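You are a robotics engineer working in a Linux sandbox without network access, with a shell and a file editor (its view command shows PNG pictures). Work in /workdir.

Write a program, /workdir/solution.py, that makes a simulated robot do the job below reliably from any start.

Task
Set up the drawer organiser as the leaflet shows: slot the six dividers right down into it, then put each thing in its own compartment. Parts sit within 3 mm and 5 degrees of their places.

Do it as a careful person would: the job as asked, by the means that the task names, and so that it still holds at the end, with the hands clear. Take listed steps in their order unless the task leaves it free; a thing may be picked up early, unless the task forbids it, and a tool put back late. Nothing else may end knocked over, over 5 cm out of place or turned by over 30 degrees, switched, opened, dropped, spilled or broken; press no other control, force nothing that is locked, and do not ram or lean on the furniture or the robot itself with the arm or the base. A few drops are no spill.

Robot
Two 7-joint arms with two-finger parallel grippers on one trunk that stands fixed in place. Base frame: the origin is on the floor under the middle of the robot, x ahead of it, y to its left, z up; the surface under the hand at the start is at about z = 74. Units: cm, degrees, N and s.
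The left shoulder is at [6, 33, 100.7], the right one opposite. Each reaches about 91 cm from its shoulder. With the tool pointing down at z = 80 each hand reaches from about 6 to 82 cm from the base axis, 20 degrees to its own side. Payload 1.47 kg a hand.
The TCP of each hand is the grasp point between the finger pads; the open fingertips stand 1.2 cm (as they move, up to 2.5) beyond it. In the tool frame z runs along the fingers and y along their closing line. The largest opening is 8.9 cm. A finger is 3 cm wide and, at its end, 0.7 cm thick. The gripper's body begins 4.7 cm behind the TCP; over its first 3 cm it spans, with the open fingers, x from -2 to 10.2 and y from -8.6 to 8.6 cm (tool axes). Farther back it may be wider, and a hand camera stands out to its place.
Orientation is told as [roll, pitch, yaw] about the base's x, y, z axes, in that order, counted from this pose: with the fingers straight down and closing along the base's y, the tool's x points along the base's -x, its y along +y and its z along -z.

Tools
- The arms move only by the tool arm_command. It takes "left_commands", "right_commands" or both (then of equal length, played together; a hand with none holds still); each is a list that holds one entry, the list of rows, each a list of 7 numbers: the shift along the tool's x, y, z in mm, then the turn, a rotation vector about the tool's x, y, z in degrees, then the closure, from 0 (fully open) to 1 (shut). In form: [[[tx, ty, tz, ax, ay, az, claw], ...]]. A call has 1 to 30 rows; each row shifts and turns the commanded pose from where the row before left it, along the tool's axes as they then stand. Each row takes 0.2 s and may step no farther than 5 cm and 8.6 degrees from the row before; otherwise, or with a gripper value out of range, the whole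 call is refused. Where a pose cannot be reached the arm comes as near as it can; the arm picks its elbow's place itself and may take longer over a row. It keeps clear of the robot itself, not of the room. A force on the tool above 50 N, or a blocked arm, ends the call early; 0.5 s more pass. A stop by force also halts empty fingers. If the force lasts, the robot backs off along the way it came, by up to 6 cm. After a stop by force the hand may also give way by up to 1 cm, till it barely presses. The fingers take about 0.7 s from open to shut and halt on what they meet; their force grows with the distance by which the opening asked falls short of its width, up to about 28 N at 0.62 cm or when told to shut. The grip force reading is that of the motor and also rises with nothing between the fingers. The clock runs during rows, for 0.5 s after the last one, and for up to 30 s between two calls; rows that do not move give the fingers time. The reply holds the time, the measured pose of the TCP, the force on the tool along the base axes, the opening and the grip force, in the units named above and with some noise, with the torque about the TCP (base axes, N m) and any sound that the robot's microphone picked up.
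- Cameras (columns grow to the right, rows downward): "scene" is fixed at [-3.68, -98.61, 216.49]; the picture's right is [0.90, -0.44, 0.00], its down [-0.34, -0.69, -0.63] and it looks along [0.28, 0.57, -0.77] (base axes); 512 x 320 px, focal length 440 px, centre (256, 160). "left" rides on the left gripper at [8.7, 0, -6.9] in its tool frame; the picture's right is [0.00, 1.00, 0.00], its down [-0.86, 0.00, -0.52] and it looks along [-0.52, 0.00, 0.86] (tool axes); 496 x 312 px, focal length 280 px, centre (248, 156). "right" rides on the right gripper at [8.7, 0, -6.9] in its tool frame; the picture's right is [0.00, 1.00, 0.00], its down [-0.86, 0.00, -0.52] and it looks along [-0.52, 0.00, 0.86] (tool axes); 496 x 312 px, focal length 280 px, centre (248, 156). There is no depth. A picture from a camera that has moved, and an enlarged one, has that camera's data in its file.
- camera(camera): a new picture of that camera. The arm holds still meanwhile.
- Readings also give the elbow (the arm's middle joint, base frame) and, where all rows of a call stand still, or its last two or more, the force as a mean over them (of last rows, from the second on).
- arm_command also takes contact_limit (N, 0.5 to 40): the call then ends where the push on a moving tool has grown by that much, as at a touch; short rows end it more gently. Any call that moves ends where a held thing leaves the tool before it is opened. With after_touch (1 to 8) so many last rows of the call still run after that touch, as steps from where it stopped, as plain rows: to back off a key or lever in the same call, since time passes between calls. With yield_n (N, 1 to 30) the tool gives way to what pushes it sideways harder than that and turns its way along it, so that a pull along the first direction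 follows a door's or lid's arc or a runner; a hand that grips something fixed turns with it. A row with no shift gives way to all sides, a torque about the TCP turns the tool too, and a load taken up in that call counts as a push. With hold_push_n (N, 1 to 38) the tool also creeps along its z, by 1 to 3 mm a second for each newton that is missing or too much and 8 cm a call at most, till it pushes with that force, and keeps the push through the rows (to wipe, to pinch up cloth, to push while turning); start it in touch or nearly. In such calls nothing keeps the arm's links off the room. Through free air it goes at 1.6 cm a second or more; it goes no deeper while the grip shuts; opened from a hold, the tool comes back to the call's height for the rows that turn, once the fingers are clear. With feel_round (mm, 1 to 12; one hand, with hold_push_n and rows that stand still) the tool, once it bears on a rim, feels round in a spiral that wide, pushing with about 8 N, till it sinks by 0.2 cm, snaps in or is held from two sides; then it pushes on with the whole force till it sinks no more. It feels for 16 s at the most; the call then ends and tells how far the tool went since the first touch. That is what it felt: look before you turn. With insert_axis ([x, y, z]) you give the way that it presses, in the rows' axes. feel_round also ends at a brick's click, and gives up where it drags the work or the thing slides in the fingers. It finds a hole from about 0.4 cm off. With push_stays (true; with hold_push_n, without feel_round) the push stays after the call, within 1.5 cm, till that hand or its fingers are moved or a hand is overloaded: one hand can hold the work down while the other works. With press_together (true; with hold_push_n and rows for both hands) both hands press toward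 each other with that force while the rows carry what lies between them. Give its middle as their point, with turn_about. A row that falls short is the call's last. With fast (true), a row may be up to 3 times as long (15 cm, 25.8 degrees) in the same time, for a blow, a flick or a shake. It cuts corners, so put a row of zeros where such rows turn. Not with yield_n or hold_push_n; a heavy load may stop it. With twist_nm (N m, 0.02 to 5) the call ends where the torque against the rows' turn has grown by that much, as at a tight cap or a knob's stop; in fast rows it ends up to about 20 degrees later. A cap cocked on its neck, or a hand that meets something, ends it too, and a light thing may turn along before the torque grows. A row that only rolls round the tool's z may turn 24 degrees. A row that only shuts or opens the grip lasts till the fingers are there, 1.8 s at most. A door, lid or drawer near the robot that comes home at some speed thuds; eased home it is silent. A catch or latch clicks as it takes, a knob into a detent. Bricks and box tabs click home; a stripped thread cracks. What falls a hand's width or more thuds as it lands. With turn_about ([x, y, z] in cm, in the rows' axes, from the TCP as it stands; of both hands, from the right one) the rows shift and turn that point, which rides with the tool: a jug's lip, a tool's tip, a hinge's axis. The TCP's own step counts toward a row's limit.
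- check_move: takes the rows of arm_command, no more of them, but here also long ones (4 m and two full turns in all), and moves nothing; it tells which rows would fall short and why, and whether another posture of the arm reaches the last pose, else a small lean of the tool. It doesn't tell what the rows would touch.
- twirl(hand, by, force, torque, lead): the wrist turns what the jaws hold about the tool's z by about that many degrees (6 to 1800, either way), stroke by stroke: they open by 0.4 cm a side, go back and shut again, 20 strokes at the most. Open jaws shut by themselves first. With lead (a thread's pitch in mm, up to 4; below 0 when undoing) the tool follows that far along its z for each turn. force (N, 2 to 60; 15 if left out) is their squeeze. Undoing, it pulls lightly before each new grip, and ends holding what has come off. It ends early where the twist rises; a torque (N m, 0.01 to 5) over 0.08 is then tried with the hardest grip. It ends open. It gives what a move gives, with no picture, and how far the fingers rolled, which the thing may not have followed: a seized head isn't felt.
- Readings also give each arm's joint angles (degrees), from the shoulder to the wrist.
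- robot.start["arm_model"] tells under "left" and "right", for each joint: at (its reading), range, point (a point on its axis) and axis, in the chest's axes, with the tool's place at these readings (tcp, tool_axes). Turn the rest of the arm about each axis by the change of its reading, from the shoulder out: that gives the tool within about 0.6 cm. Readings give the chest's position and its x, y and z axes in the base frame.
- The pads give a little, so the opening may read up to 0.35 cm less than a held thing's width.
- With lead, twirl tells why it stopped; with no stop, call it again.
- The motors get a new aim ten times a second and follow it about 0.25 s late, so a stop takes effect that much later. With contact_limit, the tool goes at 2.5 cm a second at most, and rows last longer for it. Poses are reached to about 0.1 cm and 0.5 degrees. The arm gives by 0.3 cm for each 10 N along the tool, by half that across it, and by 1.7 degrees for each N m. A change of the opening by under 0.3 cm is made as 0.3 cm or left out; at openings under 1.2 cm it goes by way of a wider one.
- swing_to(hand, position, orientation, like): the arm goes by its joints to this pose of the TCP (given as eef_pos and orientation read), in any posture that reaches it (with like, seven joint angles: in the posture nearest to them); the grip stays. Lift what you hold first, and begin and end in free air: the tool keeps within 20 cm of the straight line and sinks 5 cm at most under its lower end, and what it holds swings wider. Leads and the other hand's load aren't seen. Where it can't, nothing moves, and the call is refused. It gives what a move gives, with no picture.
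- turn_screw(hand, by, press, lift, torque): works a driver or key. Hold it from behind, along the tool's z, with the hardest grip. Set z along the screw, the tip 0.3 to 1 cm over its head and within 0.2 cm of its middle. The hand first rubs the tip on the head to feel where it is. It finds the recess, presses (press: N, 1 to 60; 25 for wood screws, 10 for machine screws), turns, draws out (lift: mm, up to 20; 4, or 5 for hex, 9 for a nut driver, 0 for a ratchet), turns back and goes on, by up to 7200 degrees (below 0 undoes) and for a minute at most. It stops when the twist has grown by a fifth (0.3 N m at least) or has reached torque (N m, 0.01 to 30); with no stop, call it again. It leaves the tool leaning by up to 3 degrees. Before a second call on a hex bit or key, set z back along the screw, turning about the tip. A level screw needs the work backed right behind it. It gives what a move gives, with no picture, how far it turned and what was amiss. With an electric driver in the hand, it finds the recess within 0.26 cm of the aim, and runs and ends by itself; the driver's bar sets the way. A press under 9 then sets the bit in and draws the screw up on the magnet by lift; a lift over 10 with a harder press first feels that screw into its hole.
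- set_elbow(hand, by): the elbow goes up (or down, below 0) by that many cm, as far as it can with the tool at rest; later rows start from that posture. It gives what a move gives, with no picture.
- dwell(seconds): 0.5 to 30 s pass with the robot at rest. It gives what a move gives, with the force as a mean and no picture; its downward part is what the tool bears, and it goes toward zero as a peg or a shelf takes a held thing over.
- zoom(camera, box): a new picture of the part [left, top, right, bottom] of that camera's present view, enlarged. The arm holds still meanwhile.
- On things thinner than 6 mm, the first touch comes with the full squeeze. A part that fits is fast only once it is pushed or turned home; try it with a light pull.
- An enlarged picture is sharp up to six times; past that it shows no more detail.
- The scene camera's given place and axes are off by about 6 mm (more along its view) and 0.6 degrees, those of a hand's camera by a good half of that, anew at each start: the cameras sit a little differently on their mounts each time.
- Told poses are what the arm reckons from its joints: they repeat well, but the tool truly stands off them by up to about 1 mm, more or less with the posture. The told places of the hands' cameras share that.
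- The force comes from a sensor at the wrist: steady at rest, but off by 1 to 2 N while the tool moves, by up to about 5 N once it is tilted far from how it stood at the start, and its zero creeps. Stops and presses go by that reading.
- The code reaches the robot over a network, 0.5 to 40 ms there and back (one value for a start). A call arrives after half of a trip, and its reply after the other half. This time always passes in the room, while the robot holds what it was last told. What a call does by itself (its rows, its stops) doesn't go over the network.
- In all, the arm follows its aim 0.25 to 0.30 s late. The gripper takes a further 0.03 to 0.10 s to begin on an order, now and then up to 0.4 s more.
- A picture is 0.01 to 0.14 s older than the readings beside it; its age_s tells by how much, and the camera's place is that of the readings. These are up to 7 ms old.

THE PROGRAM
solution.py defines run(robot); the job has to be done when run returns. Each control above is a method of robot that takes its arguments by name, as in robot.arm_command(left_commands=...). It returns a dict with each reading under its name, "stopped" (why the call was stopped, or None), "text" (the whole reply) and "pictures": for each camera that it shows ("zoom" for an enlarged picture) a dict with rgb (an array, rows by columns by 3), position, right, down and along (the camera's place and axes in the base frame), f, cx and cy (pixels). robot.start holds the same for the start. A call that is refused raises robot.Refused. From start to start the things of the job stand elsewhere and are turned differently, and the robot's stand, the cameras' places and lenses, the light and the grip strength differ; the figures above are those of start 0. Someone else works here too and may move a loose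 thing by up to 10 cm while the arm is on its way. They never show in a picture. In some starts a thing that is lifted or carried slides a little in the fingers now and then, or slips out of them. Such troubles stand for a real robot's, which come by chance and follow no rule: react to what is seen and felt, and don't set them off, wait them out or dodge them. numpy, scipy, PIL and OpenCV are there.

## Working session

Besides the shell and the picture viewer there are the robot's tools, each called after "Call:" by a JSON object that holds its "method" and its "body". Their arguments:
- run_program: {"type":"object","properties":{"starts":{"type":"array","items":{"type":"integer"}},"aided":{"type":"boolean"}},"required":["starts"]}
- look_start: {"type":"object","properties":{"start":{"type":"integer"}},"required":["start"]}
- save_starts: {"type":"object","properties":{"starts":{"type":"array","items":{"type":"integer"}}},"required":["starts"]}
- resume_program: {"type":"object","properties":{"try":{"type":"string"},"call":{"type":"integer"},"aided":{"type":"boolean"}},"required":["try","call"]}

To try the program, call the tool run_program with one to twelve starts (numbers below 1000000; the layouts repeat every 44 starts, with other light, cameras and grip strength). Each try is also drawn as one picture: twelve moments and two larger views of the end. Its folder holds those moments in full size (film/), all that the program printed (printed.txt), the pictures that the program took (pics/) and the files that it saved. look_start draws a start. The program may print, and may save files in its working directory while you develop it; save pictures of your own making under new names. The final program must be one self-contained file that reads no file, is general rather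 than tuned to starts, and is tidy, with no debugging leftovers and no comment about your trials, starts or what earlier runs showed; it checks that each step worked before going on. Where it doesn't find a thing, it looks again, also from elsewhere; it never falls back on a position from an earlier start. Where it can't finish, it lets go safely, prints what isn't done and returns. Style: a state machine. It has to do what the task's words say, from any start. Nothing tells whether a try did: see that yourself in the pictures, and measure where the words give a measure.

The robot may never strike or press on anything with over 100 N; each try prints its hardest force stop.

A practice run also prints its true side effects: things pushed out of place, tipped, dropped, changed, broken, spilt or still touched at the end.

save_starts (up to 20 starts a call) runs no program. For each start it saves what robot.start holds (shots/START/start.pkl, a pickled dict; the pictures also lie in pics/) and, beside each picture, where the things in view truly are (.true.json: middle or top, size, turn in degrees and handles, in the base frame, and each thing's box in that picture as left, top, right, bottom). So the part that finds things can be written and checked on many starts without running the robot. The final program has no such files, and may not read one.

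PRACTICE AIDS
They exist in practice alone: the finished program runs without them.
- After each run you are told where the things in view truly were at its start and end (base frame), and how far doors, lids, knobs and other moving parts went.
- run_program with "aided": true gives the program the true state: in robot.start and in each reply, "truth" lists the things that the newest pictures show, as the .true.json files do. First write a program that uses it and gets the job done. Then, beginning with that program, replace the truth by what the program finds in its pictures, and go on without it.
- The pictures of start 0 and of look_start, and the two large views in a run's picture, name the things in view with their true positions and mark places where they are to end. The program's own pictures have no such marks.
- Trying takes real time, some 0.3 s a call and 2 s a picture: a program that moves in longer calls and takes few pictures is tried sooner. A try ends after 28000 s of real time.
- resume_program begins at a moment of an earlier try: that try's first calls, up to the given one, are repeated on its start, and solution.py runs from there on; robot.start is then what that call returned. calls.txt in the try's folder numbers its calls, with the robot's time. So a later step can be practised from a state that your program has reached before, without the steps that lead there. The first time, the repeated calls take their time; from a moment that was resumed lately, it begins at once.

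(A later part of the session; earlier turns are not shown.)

```bash
cd /workdir && sed -n 420,850p solution.py
```

```text
    change = np.zeros(6)
    change[ways] = moves[(total * (1 - 0.04 * (grid ** 2).sum(1))).argmax()]
    return change


def fit(views, kind, frame, spans, others=(), pivot=None):
    """Lay a shape's outline on the pictures' edges.

    The spans tell how far it may shift and turn along each axis of the pivot (its own frame if none).
    """
    spans = np.asarray(spans, float)
    free = np.flatnonzero(spans)
    pivot = frame if pivot is None else pivot
    local = inv(pivot) @ frame
    change, result = np.zeros(6), Fit(frame)
    for reach in (None, 3.0, 2.5, 2.0, 2.0):
        frame = pivot @ twist(change) @ local
        seen = []
        for view in views:
            points, normals = outline(view, kind.solids, frame, [*others, *view.covers])
            if len(points):
                pixels = view.project(put(frame, points))
                slopes = np.zeros((len(points), 6))
                for way in free:
                    nudged = pivot @ twist(change + 0.01 * np.eye(6)[way]) @ local
                    slopes[:, way] = ((view.project(put(nudged, points)) - pixels) * normals).sum(1) / 0.01
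                seen.append((view, pixels, normals, slopes))
        if sum(len(item[1]) for item in seen) < 12:
            return Fit(frame)
        slopes = np.vstack([item[3] for item in seen])
        if reach is None:
            reach = float(np.ceil(min(np.percentile(np.abs(slopes) @ spans, 90), 90))) + 2
            edges = np.hstack([edge_strength(*item[:3], kind.tint, reach) for item in seen])
            change = best_cell(*edges, slopes, spans, reach)
            continue
        offsets, clear = np.hstack([nearest_edges(*item[:3], kind.tint, reach) for item in seen])
        slopes, step, pull = slopes[:, free], np.zeros(len(free)), 1 / spans[free] ** 2
        for _ in range(5):
            weights = clear / (1 + ((offsets - slopes @ step) / (0.3 * reach)) ** 2) ** 2
            normal = slopes.T @ (slopes * weights[:, None]) + np.diag(pull)
            step = np.linalg.solve(normal, slopes.T @ (weights * offsets) - pull * change[free])
        change[free] += step
        met = clear * np.exp(-((offsets - slopes @ step) / 1.3) ** 4)
        support = (met @ slopes ** 2 / ((slopes ** 2).sum(0) + 1e-9)).min()
        result = Fit(pivot @ twist(change) @ local, float(support), len(offsets))
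    return result



CELL = 0.2


def top_maps(views, tint, plane):
    """The tint's likeness and the edges' direction (as a doubled angle) on a level plane, as a mean of the views."""
    total, count = np.zeros((3, *plane.shape[:2]), np.float32), np.zeros(plane.shape[:2], np.float32)
    for view in views:
        pixels = view.project(plane)
        sight = view.eye - plane
        seen = view.sample(view.free_pixels(), pixels) * (sight[..., 2] > 0.8 * np.hypot(sight[..., 0], sight[..., 1]))
        if seen.any():
            lab = view.sample(view.lab, pixels)
            dx, dy = cv2.Sobel(lab, -1, 0, 1) / 8, cv2.Sobel(lab, -1, 1, 0) / 8
            xx, yy, xy = (dx * dx).sum(2), (dy * dy).sum(2), (dx * dy).sum(2)
            scale = 1 / (xx + yy + 2.0 ** 2)
            total += seen * np.array([view.sample(view.likeness(tint), pixels), (xx - yy) * scale, 2 * xy * scale])
            count += seen
    return total / (count + 0.3)


def templates(mark, yaw):
    """What top_maps shows of an outline: its colour against the surroundings, and its edges.

    For a thin strip, edges that run on past its ends count against it.
    """
    half_size = mark.points.max(0)
    longer = mark.points * [1 + 3 * (half_size[1] < 0.5) / half_size[0], 1, 1]
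    half = np.ceil(np.abs(put(pose(yaw=yaw), longer)).max(0)[:2] / CELL).astype(int) + 6
    drawn = []
    for points in (mark.points, longer):
        fill = np.zeros(4 * (2 * half + 1), np.float32)
        corners = put(pose(yaw=yaw), points)[:, :2] / CELL + half
        cv2.fillConvexPoly(fill, np.round((corners + 0.5)[:, ::-1] * 4 - 0.5).astype(np.int32), 1)
        fill = cv2.resize(fill, None, fx=0.25, fy=0.25, interpolation=cv2.INTER_AREA)
        dx, dy = cv2.Sobel(fill, -1, 0, 1), cv2.Sobel(fill, -1, 1, 0)
        drawn.append(np.array([fill, dx * dx - dy * dy, 2 * dx * dy, dx * dx + dy * dy]))
    own, beyond = drawn[0], drawn[1] - drawn[0]
    around = cv2.dilate(own[0], np.ones((9, 9))) - own[0]
    return own[0] / own[0].sum() - 0.5 * around / around.sum(), *(own[1:3] - 1.5 * beyond[1:3]) / own[3].sum()


def search(views, kind, area, level, yaws, others=(), count=30):
    """The likeliest fits of a part that stands on a level within an area, away from the other bodies."""
    xs, ys = np.arange(*area[:2], CELL), np.arange(*area[2:], CELL)
    plane = np.dstack(np.broadcast_arrays(xs[:, None], ys, level + kind.mark.points[0, 2]))
    maps = top_maps(views, kind.tint, plane)
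    for solids, frame in others:
        shadow = np.vstack([put(frame, solid.points) for solid in solids])[:, :2]
        taken = np.zeros(plane.shape[:2], np.uint8)
        cv2.fillConvexPoly(taken, cv2.convexHull(np.round((shadow - plane[0, 0, :2]) / CELL)[:, ::-1].astype(np.int32)), 1)
        maps[:, cv2.dilate(taken, np.ones((3, 3))) > 0] = 0
    scores = []
    for yaw in yaws:
        colour, *edges = [cv2.filter2D(a, -1, b, borderType=cv2.BORDER_CONSTANT) for a, b in zip(maps, templates(kind.mark, yaw))]
        scores.append(np.maximum(colour, 0) ** 0.7 * np.maximum(sum(edges), 0))
    score, turn, found = np.max(scores, axis=0), np.argmax(scores, axis=0), []
    for _ in range(count):
        cell = np.unravel_index(score.argmax(), score.shape)
        if found and score[cell] * 0.8 < max(rough * result.support for rough, result in found):
            break
        spin = 0 if kind.period == 0 else min(8, 40 / kind.size[0])
        guess = pose((*plane[cell][:2], level), yaws[turn[cell]])
        found.append((float(score[cell]), fit(views, kind, guess, (0.5, 0.5, 0, 0, 0, spin), others)))
        score[np.hypot(xs[:, None] - xs[cell[0]], ys - ys[cell[1]]) < 3] = 0
    return sorted(found, key=lambda item: -item[0] * item[1].support)


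DARK = Tint(0.08, -0.2, 0.0, 0.2)


def finger_shift(view):
    """How far the fingers seem to stand off their place, along the tool's axes, before the mount is known."""
    bare = copy.copy(view)
    bare.covers = []
    pads = Kind('pads', (0, 0, 0), DARK, [solid.moved(frame) for frame in finger_frames(view.opening) for solid in FINGER[:2]])
    return (inv(view.tool) @ fit([bare], pads, view.tool, (0.9, 0.9, 0.9, 0, 0, 0)).frame)[:3, 3]


def calibrate(views, box):
    """The error of a camera's mount and the organiser's pose, from the fingers and the organiser's outline.

    The unknowns: the mount (6), the organiser (4), how far blur moves each kind of edge (2), and
    for each view how far the tool stands off its told place (3).
    """
    spread = np.r_[[0.4] * 3, [0.5] * 3, 3, 3, 0.3, 5, 0.4, 0.4, [0.04] * 3 * len(views)]
    x = np.zeros(len(spread))

    def bodies(x, k):
        views[k].mount(x[:6])
        return [(ORGANISER.solids, pose(x[12 + 3 * k:15 + 3 * k]) @ box @ pose(x[6:9], yaw=x[9])), *views[k].covers]

    def residuals(x):
        frames, out = [bodies(x, k) for k in range(len(views))], []
        for k, body, points, normals, pixels, weights in matches:
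            gap = ((pixels - views[k].project(put(frames[k][body][1], points))) * normals).sum(1) - x[10 + (body > 0)]
            out.append(weights * np.sign(gap) * np.sqrt(np.log1p((gap / soft) ** 2)))
        return np.concatenate([*out, x / spread])

    x[:3] = -np.median([finger_shift(view) for view in views], axis=0)
    bodies_seen = [fit([view], ORGANISER, bodies(x, k)[0][1], (1.5, 1.5, 0, 0, 0, 3)).frame for k, view in enumerate(views)]
    for reach in (4.0, 4.0, 3.0, 2.0, 2.0):
        matches, soft = [], 0.25 * reach if bodies_seen is None else 3.0
        for k, view in enumerate(views):
            for body, (solids, frame) in enumerate(bodies(x, k)):
                frame = frame if body or bodies_seen is None else bodies_seen[k]
                points, normals = outline(view, solids, frame, [] if body else view.covers)
                keep = (points[:, 2] > -1.5) & (np.abs(points[:, 1]) < 0.75) if body else points[:, 2] > 2
                if keep.any():
                    pixels = view.project(put(frame, points[keep]))
                    offsets, clear = nearest_edges(view, pixels, normals[keep], DARK if body else WOOD, reach)
                    weights = np.sqrt(clear) * (0.4 if body else 0.8)
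                    matches.append((k, body, points[keep], normals[keep], pixels + normals[keep] * offsets[:, None], weights))
        x, bodies_seen = least_squares(residuals, x, x_scale=spread, max_nfev=6).x, None
    gaps = residuals(x)[:-len(x)]
    weights = np.concatenate([match[5] for match in matches])
    support = float(np.mean((weights > 0.3) & (np.abs(gaps) < 1.2 * weights)))
    return x[:6], Fit(box @ pose(x[6:9], yaw=x[9]), support, len(gaps))


# ---------------------------------------------------------------- finding a part that may lie anyhow

def edge_map(view, tint, others):
    """The edges' direction (as a doubled angle) and the tint's likeness, without the outlines of known bodies."""
    lab, alike = cv2.GaussianBlur(view.lab, (0, 0), 0.7), view.likeness(tint)
    dx, dy = cv2.Sobel(lab, -1, 1, 0) / 8, cv2.Sobel(lab, -1, 0, 1) / 8
    xx, yy, xy = (dx * dx).sum(2), (dy * dy).sum(2), (dx * dy).sum(2)
    scale = (0.3 + 0.7 * cv2.dilate(alike, np.ones((5, 5)))) / (xx + yy + 2.5 ** 2)
    for body in others:
        points, normals = outline(view, *body, [other for other in others if other is not body])
        for pixel, along in zip(view.project(put(body[1], points)), normals[:, ::-1] * [3, -3]):
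            cv2.line(scale, *np.round([pixel - along, pixel + along]).astype(int).tolist(), 0, 4)
    return np.dstack([(xx - yy) * scale, 2 * xy * scale, alike]) * view.free_pixels()[..., None]


class Rater:
    """Rates poses of a part by the thousand. A pose is a turn (a matrix) and the place of the part's middle."""

    POINTS = 40

    def __init__(self, views, kind, others):
        self.views, self.sharp = views, [edge_map(view, kind.tint, others) for view in views]
        self.maps = self.sharp
        self.corners = (kind.corners[::3] - kind.middle).astype(np.float32)
        turns, rims = Rotation.random(250, random_state=0).as_matrix(), []
        for turn in turns:
            before_camera = pose_of(turn, (0, 0, max(28, 2.2 * kind.size[0])))
            points, normals = outline(views[0], kind.solids, views[0].camera @ before_camera @ pose(-kind.middle), [])
            some = np.linspace(0, len(points) - 1, self.POINTS).astype(int)
            rims.append(np.vstack([points[some], points[some] + 0.2 * normals[some] @ turn[:2]]).T - kind.middle[:, None])
        self.sights, self.rims = turns[:, 2].astype(np.float32), np.array(rims, np.float32)

    def blur(self, pixels):
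        self.maps = [cv2.GaussianBlur(image, (0, 0), pixels) for image in self.sharp]

    def promise(self, places, size):
        """How much of the part's colour, and of edges, lies about each place."""
        alike = busy = 0
        for view, image in zip(self.views, self.sharp):
            pixels = view.project(places)
            alike += view.sample(cv2.GaussianBlur(image[..., 2], (0, 0), 5), pixels) + 0.03
            busy += view.sample(cv2.GaussianBlur(np.hypot(image[..., 0], image[..., 1]), (0, 0), 6 * size), pixels)
        return alike.astype(float) * busy

    def rate(self, turns, places):
        """Edges on the outline and colour within it count; so does resting squarely, and upright."""
        turns, edges, colour, n = turns.astype(np.float32), 0, 0, self.POINTS
        for view, image in zip(self.views, self.maps):
            axes, away = view.camera[:3, :3].astype(np.float32), (places - view.eye).astype(np.float32)
            rims = self.rims[((away[:, None] @ turns)[:, 0] @ self.sights.T).argmax(1)]
            local = axes.T @ turns @ rims + (away @ axes)[:, :, None]
            u, v = (local[:, k] / local[:, 2] * np.float32(view.focal) + np.float32(view.centre[k]) for k in (0, 1))
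            u, v, du, dv = u[:, :n], v[:, :n], u[:, n:] - u[:, :n], v[:, n:] - v[:, :n]
            seen = cv2.remap(image, u, v, cv2.INTER_LINEAR)
            edges += ((seen[..., 0] * (du * du - dv * dv) + seen[..., 1] * 2 * du * dv) / (du * du + dv * dv + 1e-6)).mean(1)
            within = [0.6 * w[:, ::2] + 0.4 * w.mean(1, keepdims=True) for w in (u, v)]
            colour += 0.1 + cv2.remap(image, *within, cv2.INTER_NEAREST)[..., 2].mean(1)
        rise = turns[:, 2]
        possible = places[:, 2] + (rise @ self.corners.T).min(1) > TABLE - 0.5
        return np.maximum(edges, 0) * colour * possible * (1 + 0.3 * np.abs(rise).max(1) ** 200) * (1 + 0.12 * rise[:, 2])


def locate(views, kind, near, others, rng, count=400000):
    """The best fit of a part that lies somewhere near a pose. Random poses are rated, and the best breed finer ones."""
    rater = Rater(views, kind, others)
    offsets = rng.uniform((-12, -12, 0.2), (12, 12, 8.5), (30000, 3))
    places = np.r_[near[:2, 3], TABLE] + offsets
    weights = rater.promise(places, kind.size[2]) ** 3 * np.exp(-(offsets[:, :2] ** 2).sum(1) / 100) + 1e-12
    places, turns = rng.choice(places, count, p=weights / weights.sum()), Rotation.random(count, random_state=rng)
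    if kind in DIVIDERS:
        angles = rng.uniform((-130, -6, -20), (130, 6, 20), (count, 3)) + (0, 0, yaw_of(near))
        angles[::2, :2] = np.round(angles[::2, :2] / 90) * 90
        turns = Rotation.from_euler('xyz', angles, degrees=True)
    turns, levers = turns.as_matrix(), np.array([max(kind.size[1:]), kind.size[0], kind.size[0]]) / 2
    for blur, keep, brood in ((5, 4000, 30), (3, 600, 60), (1.6, 150, 100), (0.9, 150, 1)):
        rater.blur(blur)
        order = np.argsort(-np.concatenate([rater.rate(turns[k:k + 4000], places[k:k + 4000]) for k in range(0, len(places), 4000)]))
        cells = np.round(np.column_stack([places, 2 * turns[:, :, 2]])[order])
        parents = order[np.sort(np.unique(cells, axis=0, return_index=True)[1])[:keep]].repeat(brood)
        jitter = rng.normal(0, 0.07 * blur, (len(parents), 6))
        jitter[::2, 3:5] = jitter[::brood] = 0
        places, turns = places[parents] + jitter[:, :3], turns[parents] @ Rotation.from_rotvec(1.3 * jitter[:, 3:] / levers).as_matrix()
    fits, middles = [], []
    for middle in map(pose_of, turns, places):
        if len(fits) < 12 and all(norm((middle - tried)[:3, 2:] * (2, 1)) > 1.2 for tried in middles):
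            middles.append(middle)
            fits.append(fit(views, kind, middle @ pose(-kind.middle), np.r_[[0.25] * 3, np.degrees(0.25 / levers)], others, middle))
    frames = np.array([found.frame @ pose(kind.middle) for found in fits])
    merits = np.sqrt(rater.rate(frames[:, :3, :3], frames[:, :3, 3])) * [found.support for found in fits]
    best = fits[merits.argmax()]
    if kind in PALE and upright_evidence(views, kind, best.frame, others) < 0:
        best.frame = best.frame @ pose(2 * kind.middle, roll=180)
    return levelled(views, kind, best, others)


def upright_evidence(views, kind, frame, others):
    """Above 0 if the frame has the right end for the part's top, going by the print on its sides and by what is likely."""
    length, width, height = kind.size
    ways = np.array([heading(angle) for angle in range(4, 360, 8)])
    spots = ways * (width / 2 - 0.1)
    if kind.period:
        spots, ways = ways * (0.4 * length, 0, 0) + np.sign(ways) * (0, width / 2, 0), np.sign(ways) * (0, 1, 0)
    contrasts = [0.0]
    for view, z in itertools.product(views, PALE[kind]):
        sight, points = put(inv(frame), view.eye) - kind.middle, put(frame, np.vstack([spots + z * UP, spots + (height - z) * UP]))
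        pixels = view.project(points)
        seen = (view.inside(pixels) & ~view.hidden(points, [*others, *view.covers], 0.1)).reshape(2, -1).all(0)
        here, opposite = view.sample(view.lab, pixels)[:, 0].reshape(2, -1)
        contrasts.extend((here - opposite)[seen & (ways @ sight > 0.35 * norm(sight))])
    return np.mean(contrasts) * len(PALE[kind]) + 12 * frame[2, 2]


def levelled(views, kind, found, others):
    """A part that seems to lie nearly flat on a face is taken to do so, if that fits about as well."""
    rise, middle = found.frame[2, :3], pose(put(found.frame, kind.middle))
    if np.abs(rise).max() < 0.99:
        return found
    turn = righting(found.frame[:3, :3] @ np.round(rise))
    flat = fit(views, kind, middle @ turn @ inv(middle) @ found.frame, (0.2, 0.2, 0.2, 0, 0, 2), others, middle)
    return flat if flat.support > 0.9 * found.support else found


# ---------------------------------------------------------------- the arms

SAFE, HIGH = TABLE + 12.0, TABLE + 21.0
REACH = 63.3


class Trouble(Exception):
    """A step did not go as planned."""


def tool_pose(q):
    """The pose of tool coordinates: x, y, z, yaw (not wrapped), pitch and roll."""
    return pose(q[:3], *q[3:]) @ FINGERS_DOWN


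def coordinates(tool, near_yaw):
    roll, pitch, yaw = Rotation.from_matrix((tool @ FINGERS_DOWN)[:3, :3]).as_euler('xyz', degrees=True)
    return np.r_[tool[:3, 3], near_yaw + wrap(yaw - near_yaw), pitch, roll]


def raised(q, by):
    return q + [0, 0, by, 0, 0, 0]


def at_least(q, z):
    return raised(q, max(0.0, z - q[2]))


def backed(q, by):
    """So much higher, by a way on which the pads stay in their planes."""
    across = tool_pose(q)[:3, 1]
    way = UP - across[2] * across
    return q + np.r_[by * way / way[2], 0, 0, 0]


def withdrawn(q, by):
    """So far back along the fingers."""
    return q - np.r_[by * tool_pose(q)[:3, 2], 0, 0, 0]


def camera_stand(eye, yaw, slant):
    """The tool coordinates that put the camera at a point, looking along a heading and slanted from plumb."""
    q = np.r_[eye, yaw, CAMERA_TILT - slant, 0]
    q[:3] -= tool_pose(q)[:3, :3] @ CAMERA_MOUNT[:3, 3]
    return q


class Link:
    """The robot's controls, with the newest readings."""

    def __init__(self, robot):
        self.robot, self.readings = robot, dict(robot.start)

    def call(self, control, **arguments):
        try:
            reply = getattr(self.robot, control)(**arguments)
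        except self.robot.Refused as refusal:
            raise Trouble(f'{control} was refused: {refusal}')
        self.readings.update(reply)
        return reply


class Arm:
    """One arm with its gripper and camera. Its bias is what it reckons too much against the other."""

    def __init__(self, link, name):
        self.link, self.name, self.side = link, name, 1 if name == 'left' else -1
        self.shoulder = np.add(link.readings['chest position'], link.readings['arm_model'][name]['point'][0])
        self.bias, self.mount_error, self.claw = np.zeros(3), np.zeros(6), 0.0
        self.rest = np.array([32, 46 * self.side, 104, 90 * self.side, 0, 0], float)

    def read(self, what):
        return np.array(self.link.readings[f'{self.name}_{what}'], float)

    def tool(self):
        return pose(self.read('eef_pos') - self.bias, *self.read('orientation')[::-1]) @ FINGERS_DOWN

    def where(self):
        return coordinates(self.tool(), self.middle_yaw(self.read('eef_pos')) + self.side * self.read('joint angles')[6])

    def is_at(self, q, shift=0.5, turn=2.0):
        error = q - self.where()
        return norm(error[:3]) <= shift and norm(error[3:]) <= turn

    def opening(self):
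        return float(self.read('width'))

    def holds(self):
        """Whether something keeps the fingers from the opening that was asked."""
        return self.opening() > (1 - self.claw) * OPEN + 0.2

    def middle_yaw(self, point):
        """The tool's yaw at a point with the last joint in the middle of its range."""
        return np.degrees(np.arctan2(point[1] - self.shoulder[1], point[0] - self.shoulder[0])) + 180 * self.side

    def reaches(self, q):
        """Whether the wrist, which circles the tool's axis, comes within the arm's length of the shoulder."""
        along_tool = put(inv(tool_pose(q)), self.shoulder) + [0, 0, 24.7]
        return np.hypot(along_tool[2], norm(along_tool[:2]) - 7.6) < REACH

    def within_reach(self, q):
        """The pose, drawn back toward the shoulder as far as need be."""
        q = q.copy()
        for _ in range(60):
            if not self.reaches(q):
                q[:3] += (self.shoulder - q[:3]) / norm(self.shoulder - q[:3])
        return q

    def move(self, *stops, step=3.5, limit=None):
        """Go straight from stop to stop, easing in and out. Gives the reason if the move ended early."""
        path = [self.where()]
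        for stop in stops:
            start, way = path[-1], stop - path[-1]
            span = max(norm(way[:3]) / step, norm(way[3:]) / min(7.5, 5 * step))
            if span > 1e-3:
                count = int(np.ceil(span)) + 2 * (span > 1)
                shares = np.cumsum([min(k + 1, count - k, 3) for k in range(count)])
                path += [start + way * share / shares[-1] for share in shares]
        path += [path[-1]] * 2
        steps = [inv(tool_pose(a)) @ tool_pose(b) for a, b in zip(path, path[1:])]
        rows = [[*(10 * s[:3, 3]), *Rotation.from_matrix(s[:3, :3]).as_rotvec(degrees=True), self.claw] for s in steps]
        options = {} if limit is None else {'contact_limit': limit}
        for first in range(0, len(rows), 30):
            chunk = np.round(rows[first:first + 30], 5).tolist()
            stopped = self.link.call('arm_command', **{f'{self.name}_commands': [chunk]}, **options)['stopped']
            if stopped:
                return stopped
        return None

    def go(self, *stops, **options):
        stopped = self.move(*stops, **options)
        if stopped:
            raise Trouble(f'the {self.name} hand was stopped: {stopped}')

    def rise(self, by, step=0.5):
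        self.go(raised(self.where(), by), step=step)

    def travel(self, target, height=SAFE, step=3.5):
        """Go up to a safe height, across and on to the target."""
        self.go(at_least(self.where(), height), at_least(target, height), target, step=step)
        if not self.is_at(target):
```

```bash
cd /workdir && sed -n 850,1290p solution.py
```

```text
        if not self.is_at(target):
            self.go(target, step=step)
        if not self.is_at(target):
            raise Trouble(f'the {self.name} hand did not get to its place')

    def settle(self, target, shift=0.06, turn=0.5, tries=4):
        """Nudge the hand till its readings are the target's: the joints stick on small steps."""
        for _ in range(tries):
            error = target - self.where()
            if norm(error[:2]) <= shift and abs(error[2]) <= 0.1 and abs(error[3]) <= turn and norm(error[4:]) <= 2 * turn:
                break
            self.go(target)

    def press(self, push, idle, steps, step):
        """Go down in small steps till the force is so much above the idle one. Tells whether it got there."""
        for _ in range(steps):
            self.move(raised(self.where(), -step), step=step, limit=8)
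            if (self.read('contact_force') - idle)[2] > push:
                return True
        return False

    def grip(self, opening):
        self.claw = float(np.clip(1 - opening / OPEN, 0, 1))
        self.link.call('arm_command', **{f'{self.name}_commands': [[[0, 0, 0, 0, 0, 0, self.claw]] * 3]})

    def open(self):
        if self.claw > 0:
            self.grip(OPEN)

    def let_go(self, opening):
        self.grip(opening)
        self.go(raised(self.where(), 2.0), at_least(raised(self.where(), 2.0), SAFE), step=2.0)

    def back_away(self):
        self.grip(min(self.opening() + 1.2, OPEN))
        self.go(withdrawn(self.where(), 12), step=1.5, limit=10)
        self.park()

    def swing(self, q):
        """Go by the joints, to the posture with the elbow over the line of the arm. Where there is none, stay."""
        middle = self.middle_yaw(q)
        with suppress(Trouble):
            self.link.call('swing_to', hand=self.name, position=(q[:3] + self.bias).tolist(), orientation=[q[5], q[4], wrap(q[3])],
                           like=[180 - self.side * middle, 0, 0, 110, 0, 70, self.side * (q[3] - middle)])

    def fly(self, target):
        """Take the empty hand to a pose. On long straight moves the elbow would wander aside, so those are swings."""
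        aside = abs(self.read('joint angles')[2])
        if aside > 45 or norm((target - self.where())[:2]) > 20:
            if self.where()[2] < HIGH - 1:
                self.go(at_least(self.where(), SAFE), self.within_reach(at_least(self.where(), HIGH)))
            if aside > 70:
                self.swing(self.where())
            self.swing(self.within_reach(at_least(target, HIGH)))
        if not self.is_at(target, 0.2, 1):
            self.travel(target)

    def park(self):
        if not self.is_at(self.rest, 2, 5):
            self.fly(self.rest)

    def look(self, around=None):
        """A picture; with points, an enlarged one that just holds them."""
        if around is None:
            picture = self.link.call('camera', camera=self.name)['pictures'][self.name]
        else:
            whole = self.link.robot.start['pictures'][self.name]
            size = np.array(whole['rgb'].shape[1::-1])
            local = put(inv(self.tool() @ twist(self.mount_error) @ CAMERA_MOUNT), around)
            pixels = (local[:, :2] / local[:, 2:] * whole['f'] + size / 2).clip(0, size)
            half = size / 2 * np.clip((np.ptp(pixels, axis=0) / size).max() * 1.1, 1 / 3, 1)
            middle = ((pixels.min(0) + pixels.max(0)) / 2).clip(half, size - half)
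            box = np.r_[middle - half, middle + half].tolist()
            picture = self.link.call('zoom', camera=self.name, box=box)['pictures']['zoom']
        return View(picture, self.read('eef_pos') - self.bias, self.opening(), self.mount_error)

    def stand(self, eye, yaw, slant):
        """Bring the camera to a point, or as near as the arm gets."""
        q = self.within_reach(camera_stand(eye, yaw, slant))
        if not self.is_at(q, 1, 3):
            self.fly(q)

    def look_from(self, eye, yaw, slant, around=None):
        self.stand(eye, yaw, slant)
        return self.look(around)

    def look_round(self, point):
        """Pictures of a place from five sides, each as slanted as the arm's reach allows."""
        views = []
        for yaw in self.middle_yaw(point) - 10 * self.side + np.arange(-140, 141, 70):
            stands = [(point + 28 * (np.cos(np.radians(slant)) * UP - np.sin(np.radians(slant)) * heading(yaw)), yaw, slant + 3)
                      for slant in (38, 26, 14, 2, -10)]
            views.append(self.look_from(*next((stand for stand in stands if self.reaches(camera_stand(*stand))), stands[-1])))
        return views


# ---------------------------------------------------------------- planning a grip

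def lattice(xs, ys, zs, pitch):
    """Points on the underside and the flanks of a box in the tool's frame."""
    axes = [np.linspace(a, b, int(abs(b - a) / step) + 2) for (a, b), step in zip((xs, ys, zs), (pitch, pitch, 2 * pitch))]
    points = np.array(list(itertools.product(*axes)))
    return points[np.isin(points[:, 0], xs) | np.isin(points[:, 1], ys) | (points[:, 2] == zs[0])]


FINGER_POINTS = np.vstack([lattice((-1.5, 1.5), (0, 0.7), (0, -3.7), 0.38), lattice((-0.75, 0.75), (0.7, 1.25), (-0.85, -3.7), 0.38),
                           lattice((-1.2, 1.2), (0, 1.8), (-3.7, -6), 0.7)])
BODY_POINTS = np.vstack([lattice((-2, 2), (-8.6, 8.6), (-4.7, -5), 1.5), lattice((2, 11.5), (-2.5, 2.5), (-4.7, -11), 1.5), ring(5, 5, -10, 5)])
BODY = [block(4.4, 15, -14, -4.2), block(9.5, 5, -12, -4.7).moved(pose((6.5, 0, 0))), turned((10, -40), (10, -10))]
GROUND = [block(400, 400, -20, 0)]

PITCHES = (0, 6, -6, 12, -12, 18, -18, 24, -24)
BAYS = (pose((10.5, -6.15, FLOOR), 90), pose((9.0, -6.25, FLOOR)))
# By how much the fingers open past a part's width, and what the room round them then counts for.
ROOMY, TIGHT = {1.8: 1.0, 0.8: 0.6}, {0.36: 1.0}
MEETING = np.array([45, 0, TABLE + 11])


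def hand_bodies(tool, opening):
    return [(BODY, tool), *[(FINGER, tool @ frame) for frame in finger_frames(opening)]]


def clearance(tool, openings, bodies, most=1.0):
    """The least distance between the hand, at any of the openings, and the bodies."""
    points = put(tool, np.vstack([BODY_POINTS, *[put(frame, FINGER_POINTS) for opening in openings for frame in finger_frames(opening)]]))
    points = points[points[:, 2] < TABLE + 11]
    for solids, frame in bodies:
        local = put(inv(frame), points)
        for solid in solids:
            near = local[((local > solid.points.min(0) - most) & (local < solid.points.max(0) + most)).all(1)]
            if solid.normal is None and len(near):
                most = min(most, solid.distance(near).min())
    return most


@dataclass
class Hold:
    """A way to have a part in the fingers: the tool's pose in the part's frame, and the width between the pads."""
    tool: np.ndarray
    width: float
    cost: float

    @classmethod
    def at(cls, aim, width, past=0.0, cost=0.0):
        """The hold whose fingertips go so far past a pose's origin, down its z."""
        return cls(aim @ FINGERS_DOWN @ pose((0, 0, past - tip_of(width))), width, cost)

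    def spins(self, kind):
        """The holds that are like this one, since the part looks the same when turned."""
        return [replace(self, tool=pose(yaw=spin) @ self.tool) for spin in np.arange(0, 360, kind.period or 15)]


def top_holds(kind, pitches, depth, grips):
    """Grips on a part's top, the best first. The short divider is taken beside its middle notch."""
    at = (1.9 * (kind is SHORT), 0, kind.size[2] - depth)
    holds = [Hold.at(pose(at, turn, pitch), width, cost=0.03 * abs(pitch) + 0.25 * (width - min(grips.values())) + kind.depth - depth)
             for pitch in pitches for turn, width in grips.items()]
    return sorted(holds, key=lambda hold: hold.cost)


def side_holds(kind):
    """Grips that leave the top free: a thing by its foot, a divider edge to edge or by an end."""
    length, width, height = kind.size
    if kind in DIVIDERS:
        turns = list(itertools.product(np.arange(0, kind.period, 180), (90, -90)))
        places = [0, *np.outer((2.5, length / 2 - 2.5, length / 2 + 0.3), (1, -1)).flat]
        return ([Hold.at(pose(kind.middle, turn, pitch), width, 2.2 - length / 2) for turn, pitch in turns] +
                [Hold.at(pose((x, 0, height / 2), turn, 0, roll), height, past, 0.1 * abs(x) + 1.4 - 2 * past)
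                 for turn, roll in turns for x in places for past in (0.7, 0.08)])
    return [Hold.at(pose((0, 0, z), turn, side * pitch), across, past, 0.01 * abs(pitch - 90) + 0.1 * across - 0.3 * (z + past))
            for across, turn in {length: 90, width: 0}.items() if across < 7 for z in (1.4, 0.5)
            for past in ((0.5, -0.8) if kind.period else (0.5,)) for pitch in (90, 65, 115, 150, 180) for side in (1, -1)]


def grasps(arm, kind, frame, hold):
    """The hold's spins, with their tool coordinates, that the arm can reach and rise from. None leans on the leaflet."""
    for spun in hold.spins(kind):
        tool = frame @ spun.tool
        if tool[2, 2] < -0.7 and tool[0, 2] > -0.45:
            middle = arm.middle_yaw(tool[:3, 3]) - 10 * arm.side
            q = coordinates(tool, middle)
            if abs(q[3] - middle) < 150 and arm.reaches(q) and arm.reaches(at_least(q, SAFE + 3)):
                yield spun, q


def squared(tool, planned):
    """The planned tool pose as seen from the real one, once the pads have centred the part and turned it flat on them."""
    error = inv(tool) @ planned
    return twist(np.r_[error[:3, 3], Rotation.from_matrix(error[:3, :3]).as_rotvec(degrees=True)] * (1, 0, 1, 0, 1, 0))


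def bring(kind, held, goal, q):
    """The tool coordinates that stand a part upright on its goal, from its pose with the tool at q."""
    level = righting(held[:3, 2])
    turn = wrap(yaw_of(goal) - yaw_of(level @ held), kind.period) if kind.period else 0
    return coordinates(pose(put(goal, kind.middle), turn) @ level @ pose(-put(held, kind.middle)) @ tool_pose(q), q[3])


def release_height(q, width, bodies, needed=0.2):
    """How far above q the fingers have the room to let go."""
    height = 0.1
    while height < 2.8:
        room = clearance(tool_pose(raised(q, height)), (width, width + 0.6), bodies, 0.25)
        if room >= needed:
            return height
        height += max(0.1, needed - room)
    return np.inf


@dataclass
class Plan:
    """What one hand does: it takes the part, and either sets it down or hands it over."""
    cost: float
    arm: Arm
    hold: Hold
    opening: float
    pick: np.ndarray
    offer: np.ndarray = None    # the other hand's pose, where the part is taken from that
    goal: np.ndarray = None     # in the organiser
    place: np.ndarray = None
    then: 'Plan' = None


def cheapest(plans):
    return min(filter(None, plans), key=lambda plan: plan.cost, default=None)


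class Planner:
    """Finds hands and grips that take a part to its goal, past the other bodies."""

    def __init__(self, arms, part, box, bodies, plays):
        self.both, self.part, self.kind, self.box, self.plays = arms, part, part.kind, box, plays
        self.arms = arms[:1] if part.kind in DIVIDERS else arms
        self.depths = (self.kind.depth, 1.0 if part.kind in DIVIDERS else 0.7)
        self.bodies = [*bodies, (GROUND, pose(UP * np.clip(part.kind.heights(part.frame).min(), TABLE, TABLE + RACK)))]
        taken = any(norm((inv(box) @ frame - BAYS[1])[:2, 3]) < 4 for solids, frame in bodies)
        self.bays = () if taken or self.kind in (*DIVIDERS, PUNCH) else BAYS

    def plan(self):
        frame, goal = self.part.frame, self.part.goal
        return self.direct(frame, goal, PITCHES[:5]) or self.relay(PITCHES) or self.direct(frame, goal, PITCHES[5:]) or self.rescue()

    def pickings(self, arm, frame, hold):
        openings = {min(hold.width + play, OPEN): share for play, share in self.plays.items()}
        for spun, q in grasps(arm, self.kind, frame, hold):
            free, opening = max((share * clearance(tool_pose(q), (hold.width, opening), self.bodies), opening)
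                                for opening, share in openings.items())
            if free > 0.06:
                failures = sum(norm((q - missed) / (1, 1, 1, 25, 25, 25)) < 0.8 for missed in self.part.misses)
                strain = 0.001 * abs(q[3] - arm.middle_yaw(q)) + 0.02 * norm(q[4:])
                yield Plan(hold.cost + 2 * (1 - free) ** 2 + strain + 3 * failures, arm, spun, opening, q)

    def completed(self, starts, hold, goal):
        """The best of the plans, all for one arm, with a way added to set the part down on a goal."""
        arm = starts[0].arm
        falls = [(release_height(q, hold.width, self.bodies), q) for _, q in grasps(arm, self.kind, self.box @ goal, hold)]
        return cheapest(replace(plan, goal=goal, place=q, cost=plan.cost + fall + 0.001 * (abs(q[3] - arm.middle_yaw(q)) + abs(q[3] - plan.pick[3])))
                        for plan in starts for fall, q in falls if fall < np.inf)

    def direct(self, frame, goal, pitches):
        """One hand all the way: with a full grip if there is room for it, else with one on the very top."""
        for depth in self.depths:
            best = None
            for hold, arm in itertools.product(top_holds(self.kind, pitches, depth, self.kind.grips), self.arms):
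                if (best is None or hold.cost < best.cost) and any(grasps(arm, self.kind, self.box @ goal, hold)):
                    starts = list(self.pickings(arm, frame, hold))
                    best = cheapest([best, starts and self.completed(starts, hold, goal)])
            if best:
                return best
        return None

    def relay(self, pitches):
        """What no hand can take all the way changes hands in the double compartment."""
        legs = [(self.direct(self.part.frame, bay, pitches), self.direct(self.box @ bay, self.part.goal, pitches)) for bay in self.bays]
        return cheapest(replace(first, cost=first.cost + second.cost) for first, second in legs if first and second)

    def meeting(self, given, hold):
        """The other hand's plan to take the part with a hold, the two hands standing in a V over the table; or None."""
        taker = next(arm for arm in self.both if arm is not given.arm)
        first, second = given.hold.tool[:3, 2], hold.tool[:3, 2]
        if not -0.65 < first @ second < 0.3:
            return None
        up, across = -(first + second) / norm(first + second), taker.side * (first - second) / norm(first - second)
        frame = pose_of([np.cross(across, up), across, up], (0, 0, 0))
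        tools = [frame @ given.hold.tool, frame @ hold.tool]
        lowest = min(self.kind.heights(frame).min(), *[put(tool, BODY_POINTS)[:, 2].min() for tool in tools])
        shift = pose(MEETING - np.r_[(tools[0] + tools[1])[:2, 3] / 2, lowest])
        offer, pick = (coordinates(shift @ tool, 170 * arm.side) for tool, arm in zip(tools, (given.arm, taker)))
        if max(abs(abs(offer[3]) - 170), abs(abs(pick[3]) - 170)) > 120:
            return None
        opening = min(hold.width + 1.6, OPEN)
        for mover, widths, still in ((hold, (hold.width, opening), given.hold), (given.hold, (given.hold.width + 1,), hold)):
            if any(clearance(mover.tool @ pose(-back * UP), widths, hand_bodies(still.tool, still.width)) < 0.35 for back in (0, 2, 4)):
                return None
        return Plan(hold.cost, taker, hold, opening, pick, offer)

    def handed_on(self, given, spare):
        """The plan that follows when a hand has the part: the other takes it by its top, or (so many times) by a side."""
        tops = [hold for depth in self.depths for hold in top_holds(self.kind, PITCHES, depth, self.kind.grips)]
        for goal, hold in itertools.product((self.part.goal, *self.bays), tops):
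            taking = next(filter(None, (self.meeting(given, spun) for spun in hold.spins(self.kind))), None)
            if taking and taking.arm in self.arms and (plan := self.completed([taking], hold, goal)):
                return plan
        for hold in side_holds(self.kind) * (spare > 0):
            for taking in filter(None, (self.meeting(given, spun) for spun in hold.spins(self.kind))):
                if then := self.handed_on(taking, spare - 1):
                    return replace(taking, then=then)
        return None

    def rescue(self):
        """A part that lies over is picked up anyhow and set upright from hand to hand."""
        starts = [plan for arm in self.arms for hold in side_holds(self.kind) for plan in self.pickings(arm, self.part.frame, hold)]
        for spare, start in itertools.product((0, 1), sorted(starts, key=lambda plan: plan.cost)[:25]):
            if then := self.handed_on(start, spare):
                return replace(start, then=then)
        return None


# ---------------------------------------------------------------- the job

ATTEMPTS, PATIENCE, TROUBLES = 12, 3, 25
CARRY = 7.6

# Where the left camera stands, from the middle of the organiser's rim, with its heading and slant.
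CALIBRATION_VIEWS = [((2, 0, 24), 180, 11), ((0, 9, 20), 270, 28), ((0, -9, 20), 90, 28), ((0, 0, 32), 90, 5), ((-7, 0, 22), 25, 25)]
RACK_VIEWS = [((4, 27, 30), 90, 6), ((10, 29, 34), 180, 9)]
LEFT_VIEWS = [((21, 6, 28), 180, 8), ((14, 10, 28), 90, 10)]
# The same for the right camera.
RIGHT_VIEWS = [((21, -10, 28), -180, 8), ((10, -31, 29), -180, 12), ((5, -26, 29), -90, 12), ((-4, -31, 29), -40, 15)]
ORGANISER_VIEWS = [((2, -6, 24), -180, 8), ((2, 6, 24), -180, 8), ((0, -4, 26), -270, 10)]
# What does not show from there is searched again with all the stands shifted.
SEARCH_SHIFTS = [(0, 0, 0), (4, -5, 4), (-5, 5, 3)]
# Where a part may have rolled, from where it was last.
ROLLS = [(0, -13, 0), (0, 13, 0), (11, 0, 0), (-11, 0, 0), (0, 0, 0)]


class State(Enum):
    SURVEY = auto()
    CHOOSE = auto()
    FIND = auto()
    DECIDE = auto()
    PICK = auto()
    HAND_OVER = auto()
    SLOT = auto()
    PLACE = auto()
    CHECK = auto()
    NUDGE = auto()
    RECOVER = auto()
    INSPECT = auto()
    FINISH = auto()
    DONE = auto()


@dataclass(eq=False)
class Part:
    kind: Kind
    goal: np.ndarray            # in the organiser
    frame: np.ndarray = None    # where it is, if that is known
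    last: np.ndarray = None     # else where it was
    touched: bool = False
    placed: bool = False
    attempts: int = 0
    troubles: int = 0
    misses: list = field(default_factory=list)    # grips that did not take it

    def forget(self):
        if self.frame is not None:
            self.last, self.frame = self.frame, None

    def stands_on(self, level):
        return tilt_of(self.frame) < 4 and abs(self.frame[2, 3] - TABLE - level) < 0.3


def spin_of(kind, sweep):
    """The turn that moves a part's ends by so much."""
    return min(10.0, np.degrees(2 * sweep / kind.size[0])) if kind.period else 0.0


class Job:
    def __init__(self, robot):
        link = Link(robot)
        self.left, self.right = self.arms = Arm(link, 'left'), Arm(link, 'right')
        self.parts = [Part(kind, pose((u, v, FLOOR), turn)) for kind, u, v, turn in LEAFLET]
        self.box = None         # the organiser's pose
        self.part = self.plan = self.arm = None
        self.held = None        # the part's pose in the tool
        self.surveyed = self.inspected = False
        self.rng = np.random.default_rng(0)

    def run(self):
        state, troubles = State.SURVEY, 0
        while state is not State.DONE:
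            try:
                state = getattr(self, state.name.lower())()
            except Trouble as trouble:
                print(f'{state.name.capitalize()}: {trouble}')
                troubles += 1 if self.surveyed else 10
                if state is State.FINISH:
                    state = State.DONE
                elif troubles > TROUBLES:
                    state = State.FINISH
                else:
                    state = State.RECOVER if self.surveyed else State.SURVEY
        missing = [part.kind.name for part in self.parts if not part.placed]
        print('Not done: ' + ', '.join(missing) if missing else 'All parts are in their places.')

    # ------------------------------------------------------------ what is where

    def bodies(self, *but):
        parts = [(part.kind.solids, part.frame) for part in self.parts if part.frame is not None and part not in but]
        return [(WALLS, self.box), *parts]

    def rim(self):
        return put(self.box, (0, 0, ORGANISER.size[2]))

    def other(self, arm):
        return self.right if arm is self.left else self.left

    def inside(self, frame):
        return bool((np.abs(put(inv(self.box), frame[:3, 3])[:2]) < (15, 10)).all())

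    def at_goal(self, part, frame, shift, turn):
        off = inv(self.box @ part.goal) @ frame
        return norm(off[:2, 3]) < shift and (part.kind.period == 0 or abs(wrap(yaw_of(off), part.kind.period)) < turn)

    def tour(self, arm, stands, middle):
        self.other(arm).park()
        arm.open()
        return [arm.look_from(middle + eye, yaw, slant) for eye, yaw, slant in stands]

    def move_box(self, box):
        """Take a new pose of the organiser; what is in it goes along."""
        for part in self.parts:
            if part.frame is not None and self.inside(part.frame):
                part.frame = box @ inv(self.box) @ part.frame
        self.box = box

    def track_box(self, views, kind, others, reach=0.6):
        """Follow the organiser, which may slide, by its rim or by the grid of its dividers."""
        found = fit(views, kind, self.box, (reach, reach, 0, 0, 0, 2.5 * reach), others)
        if not found.good():
```

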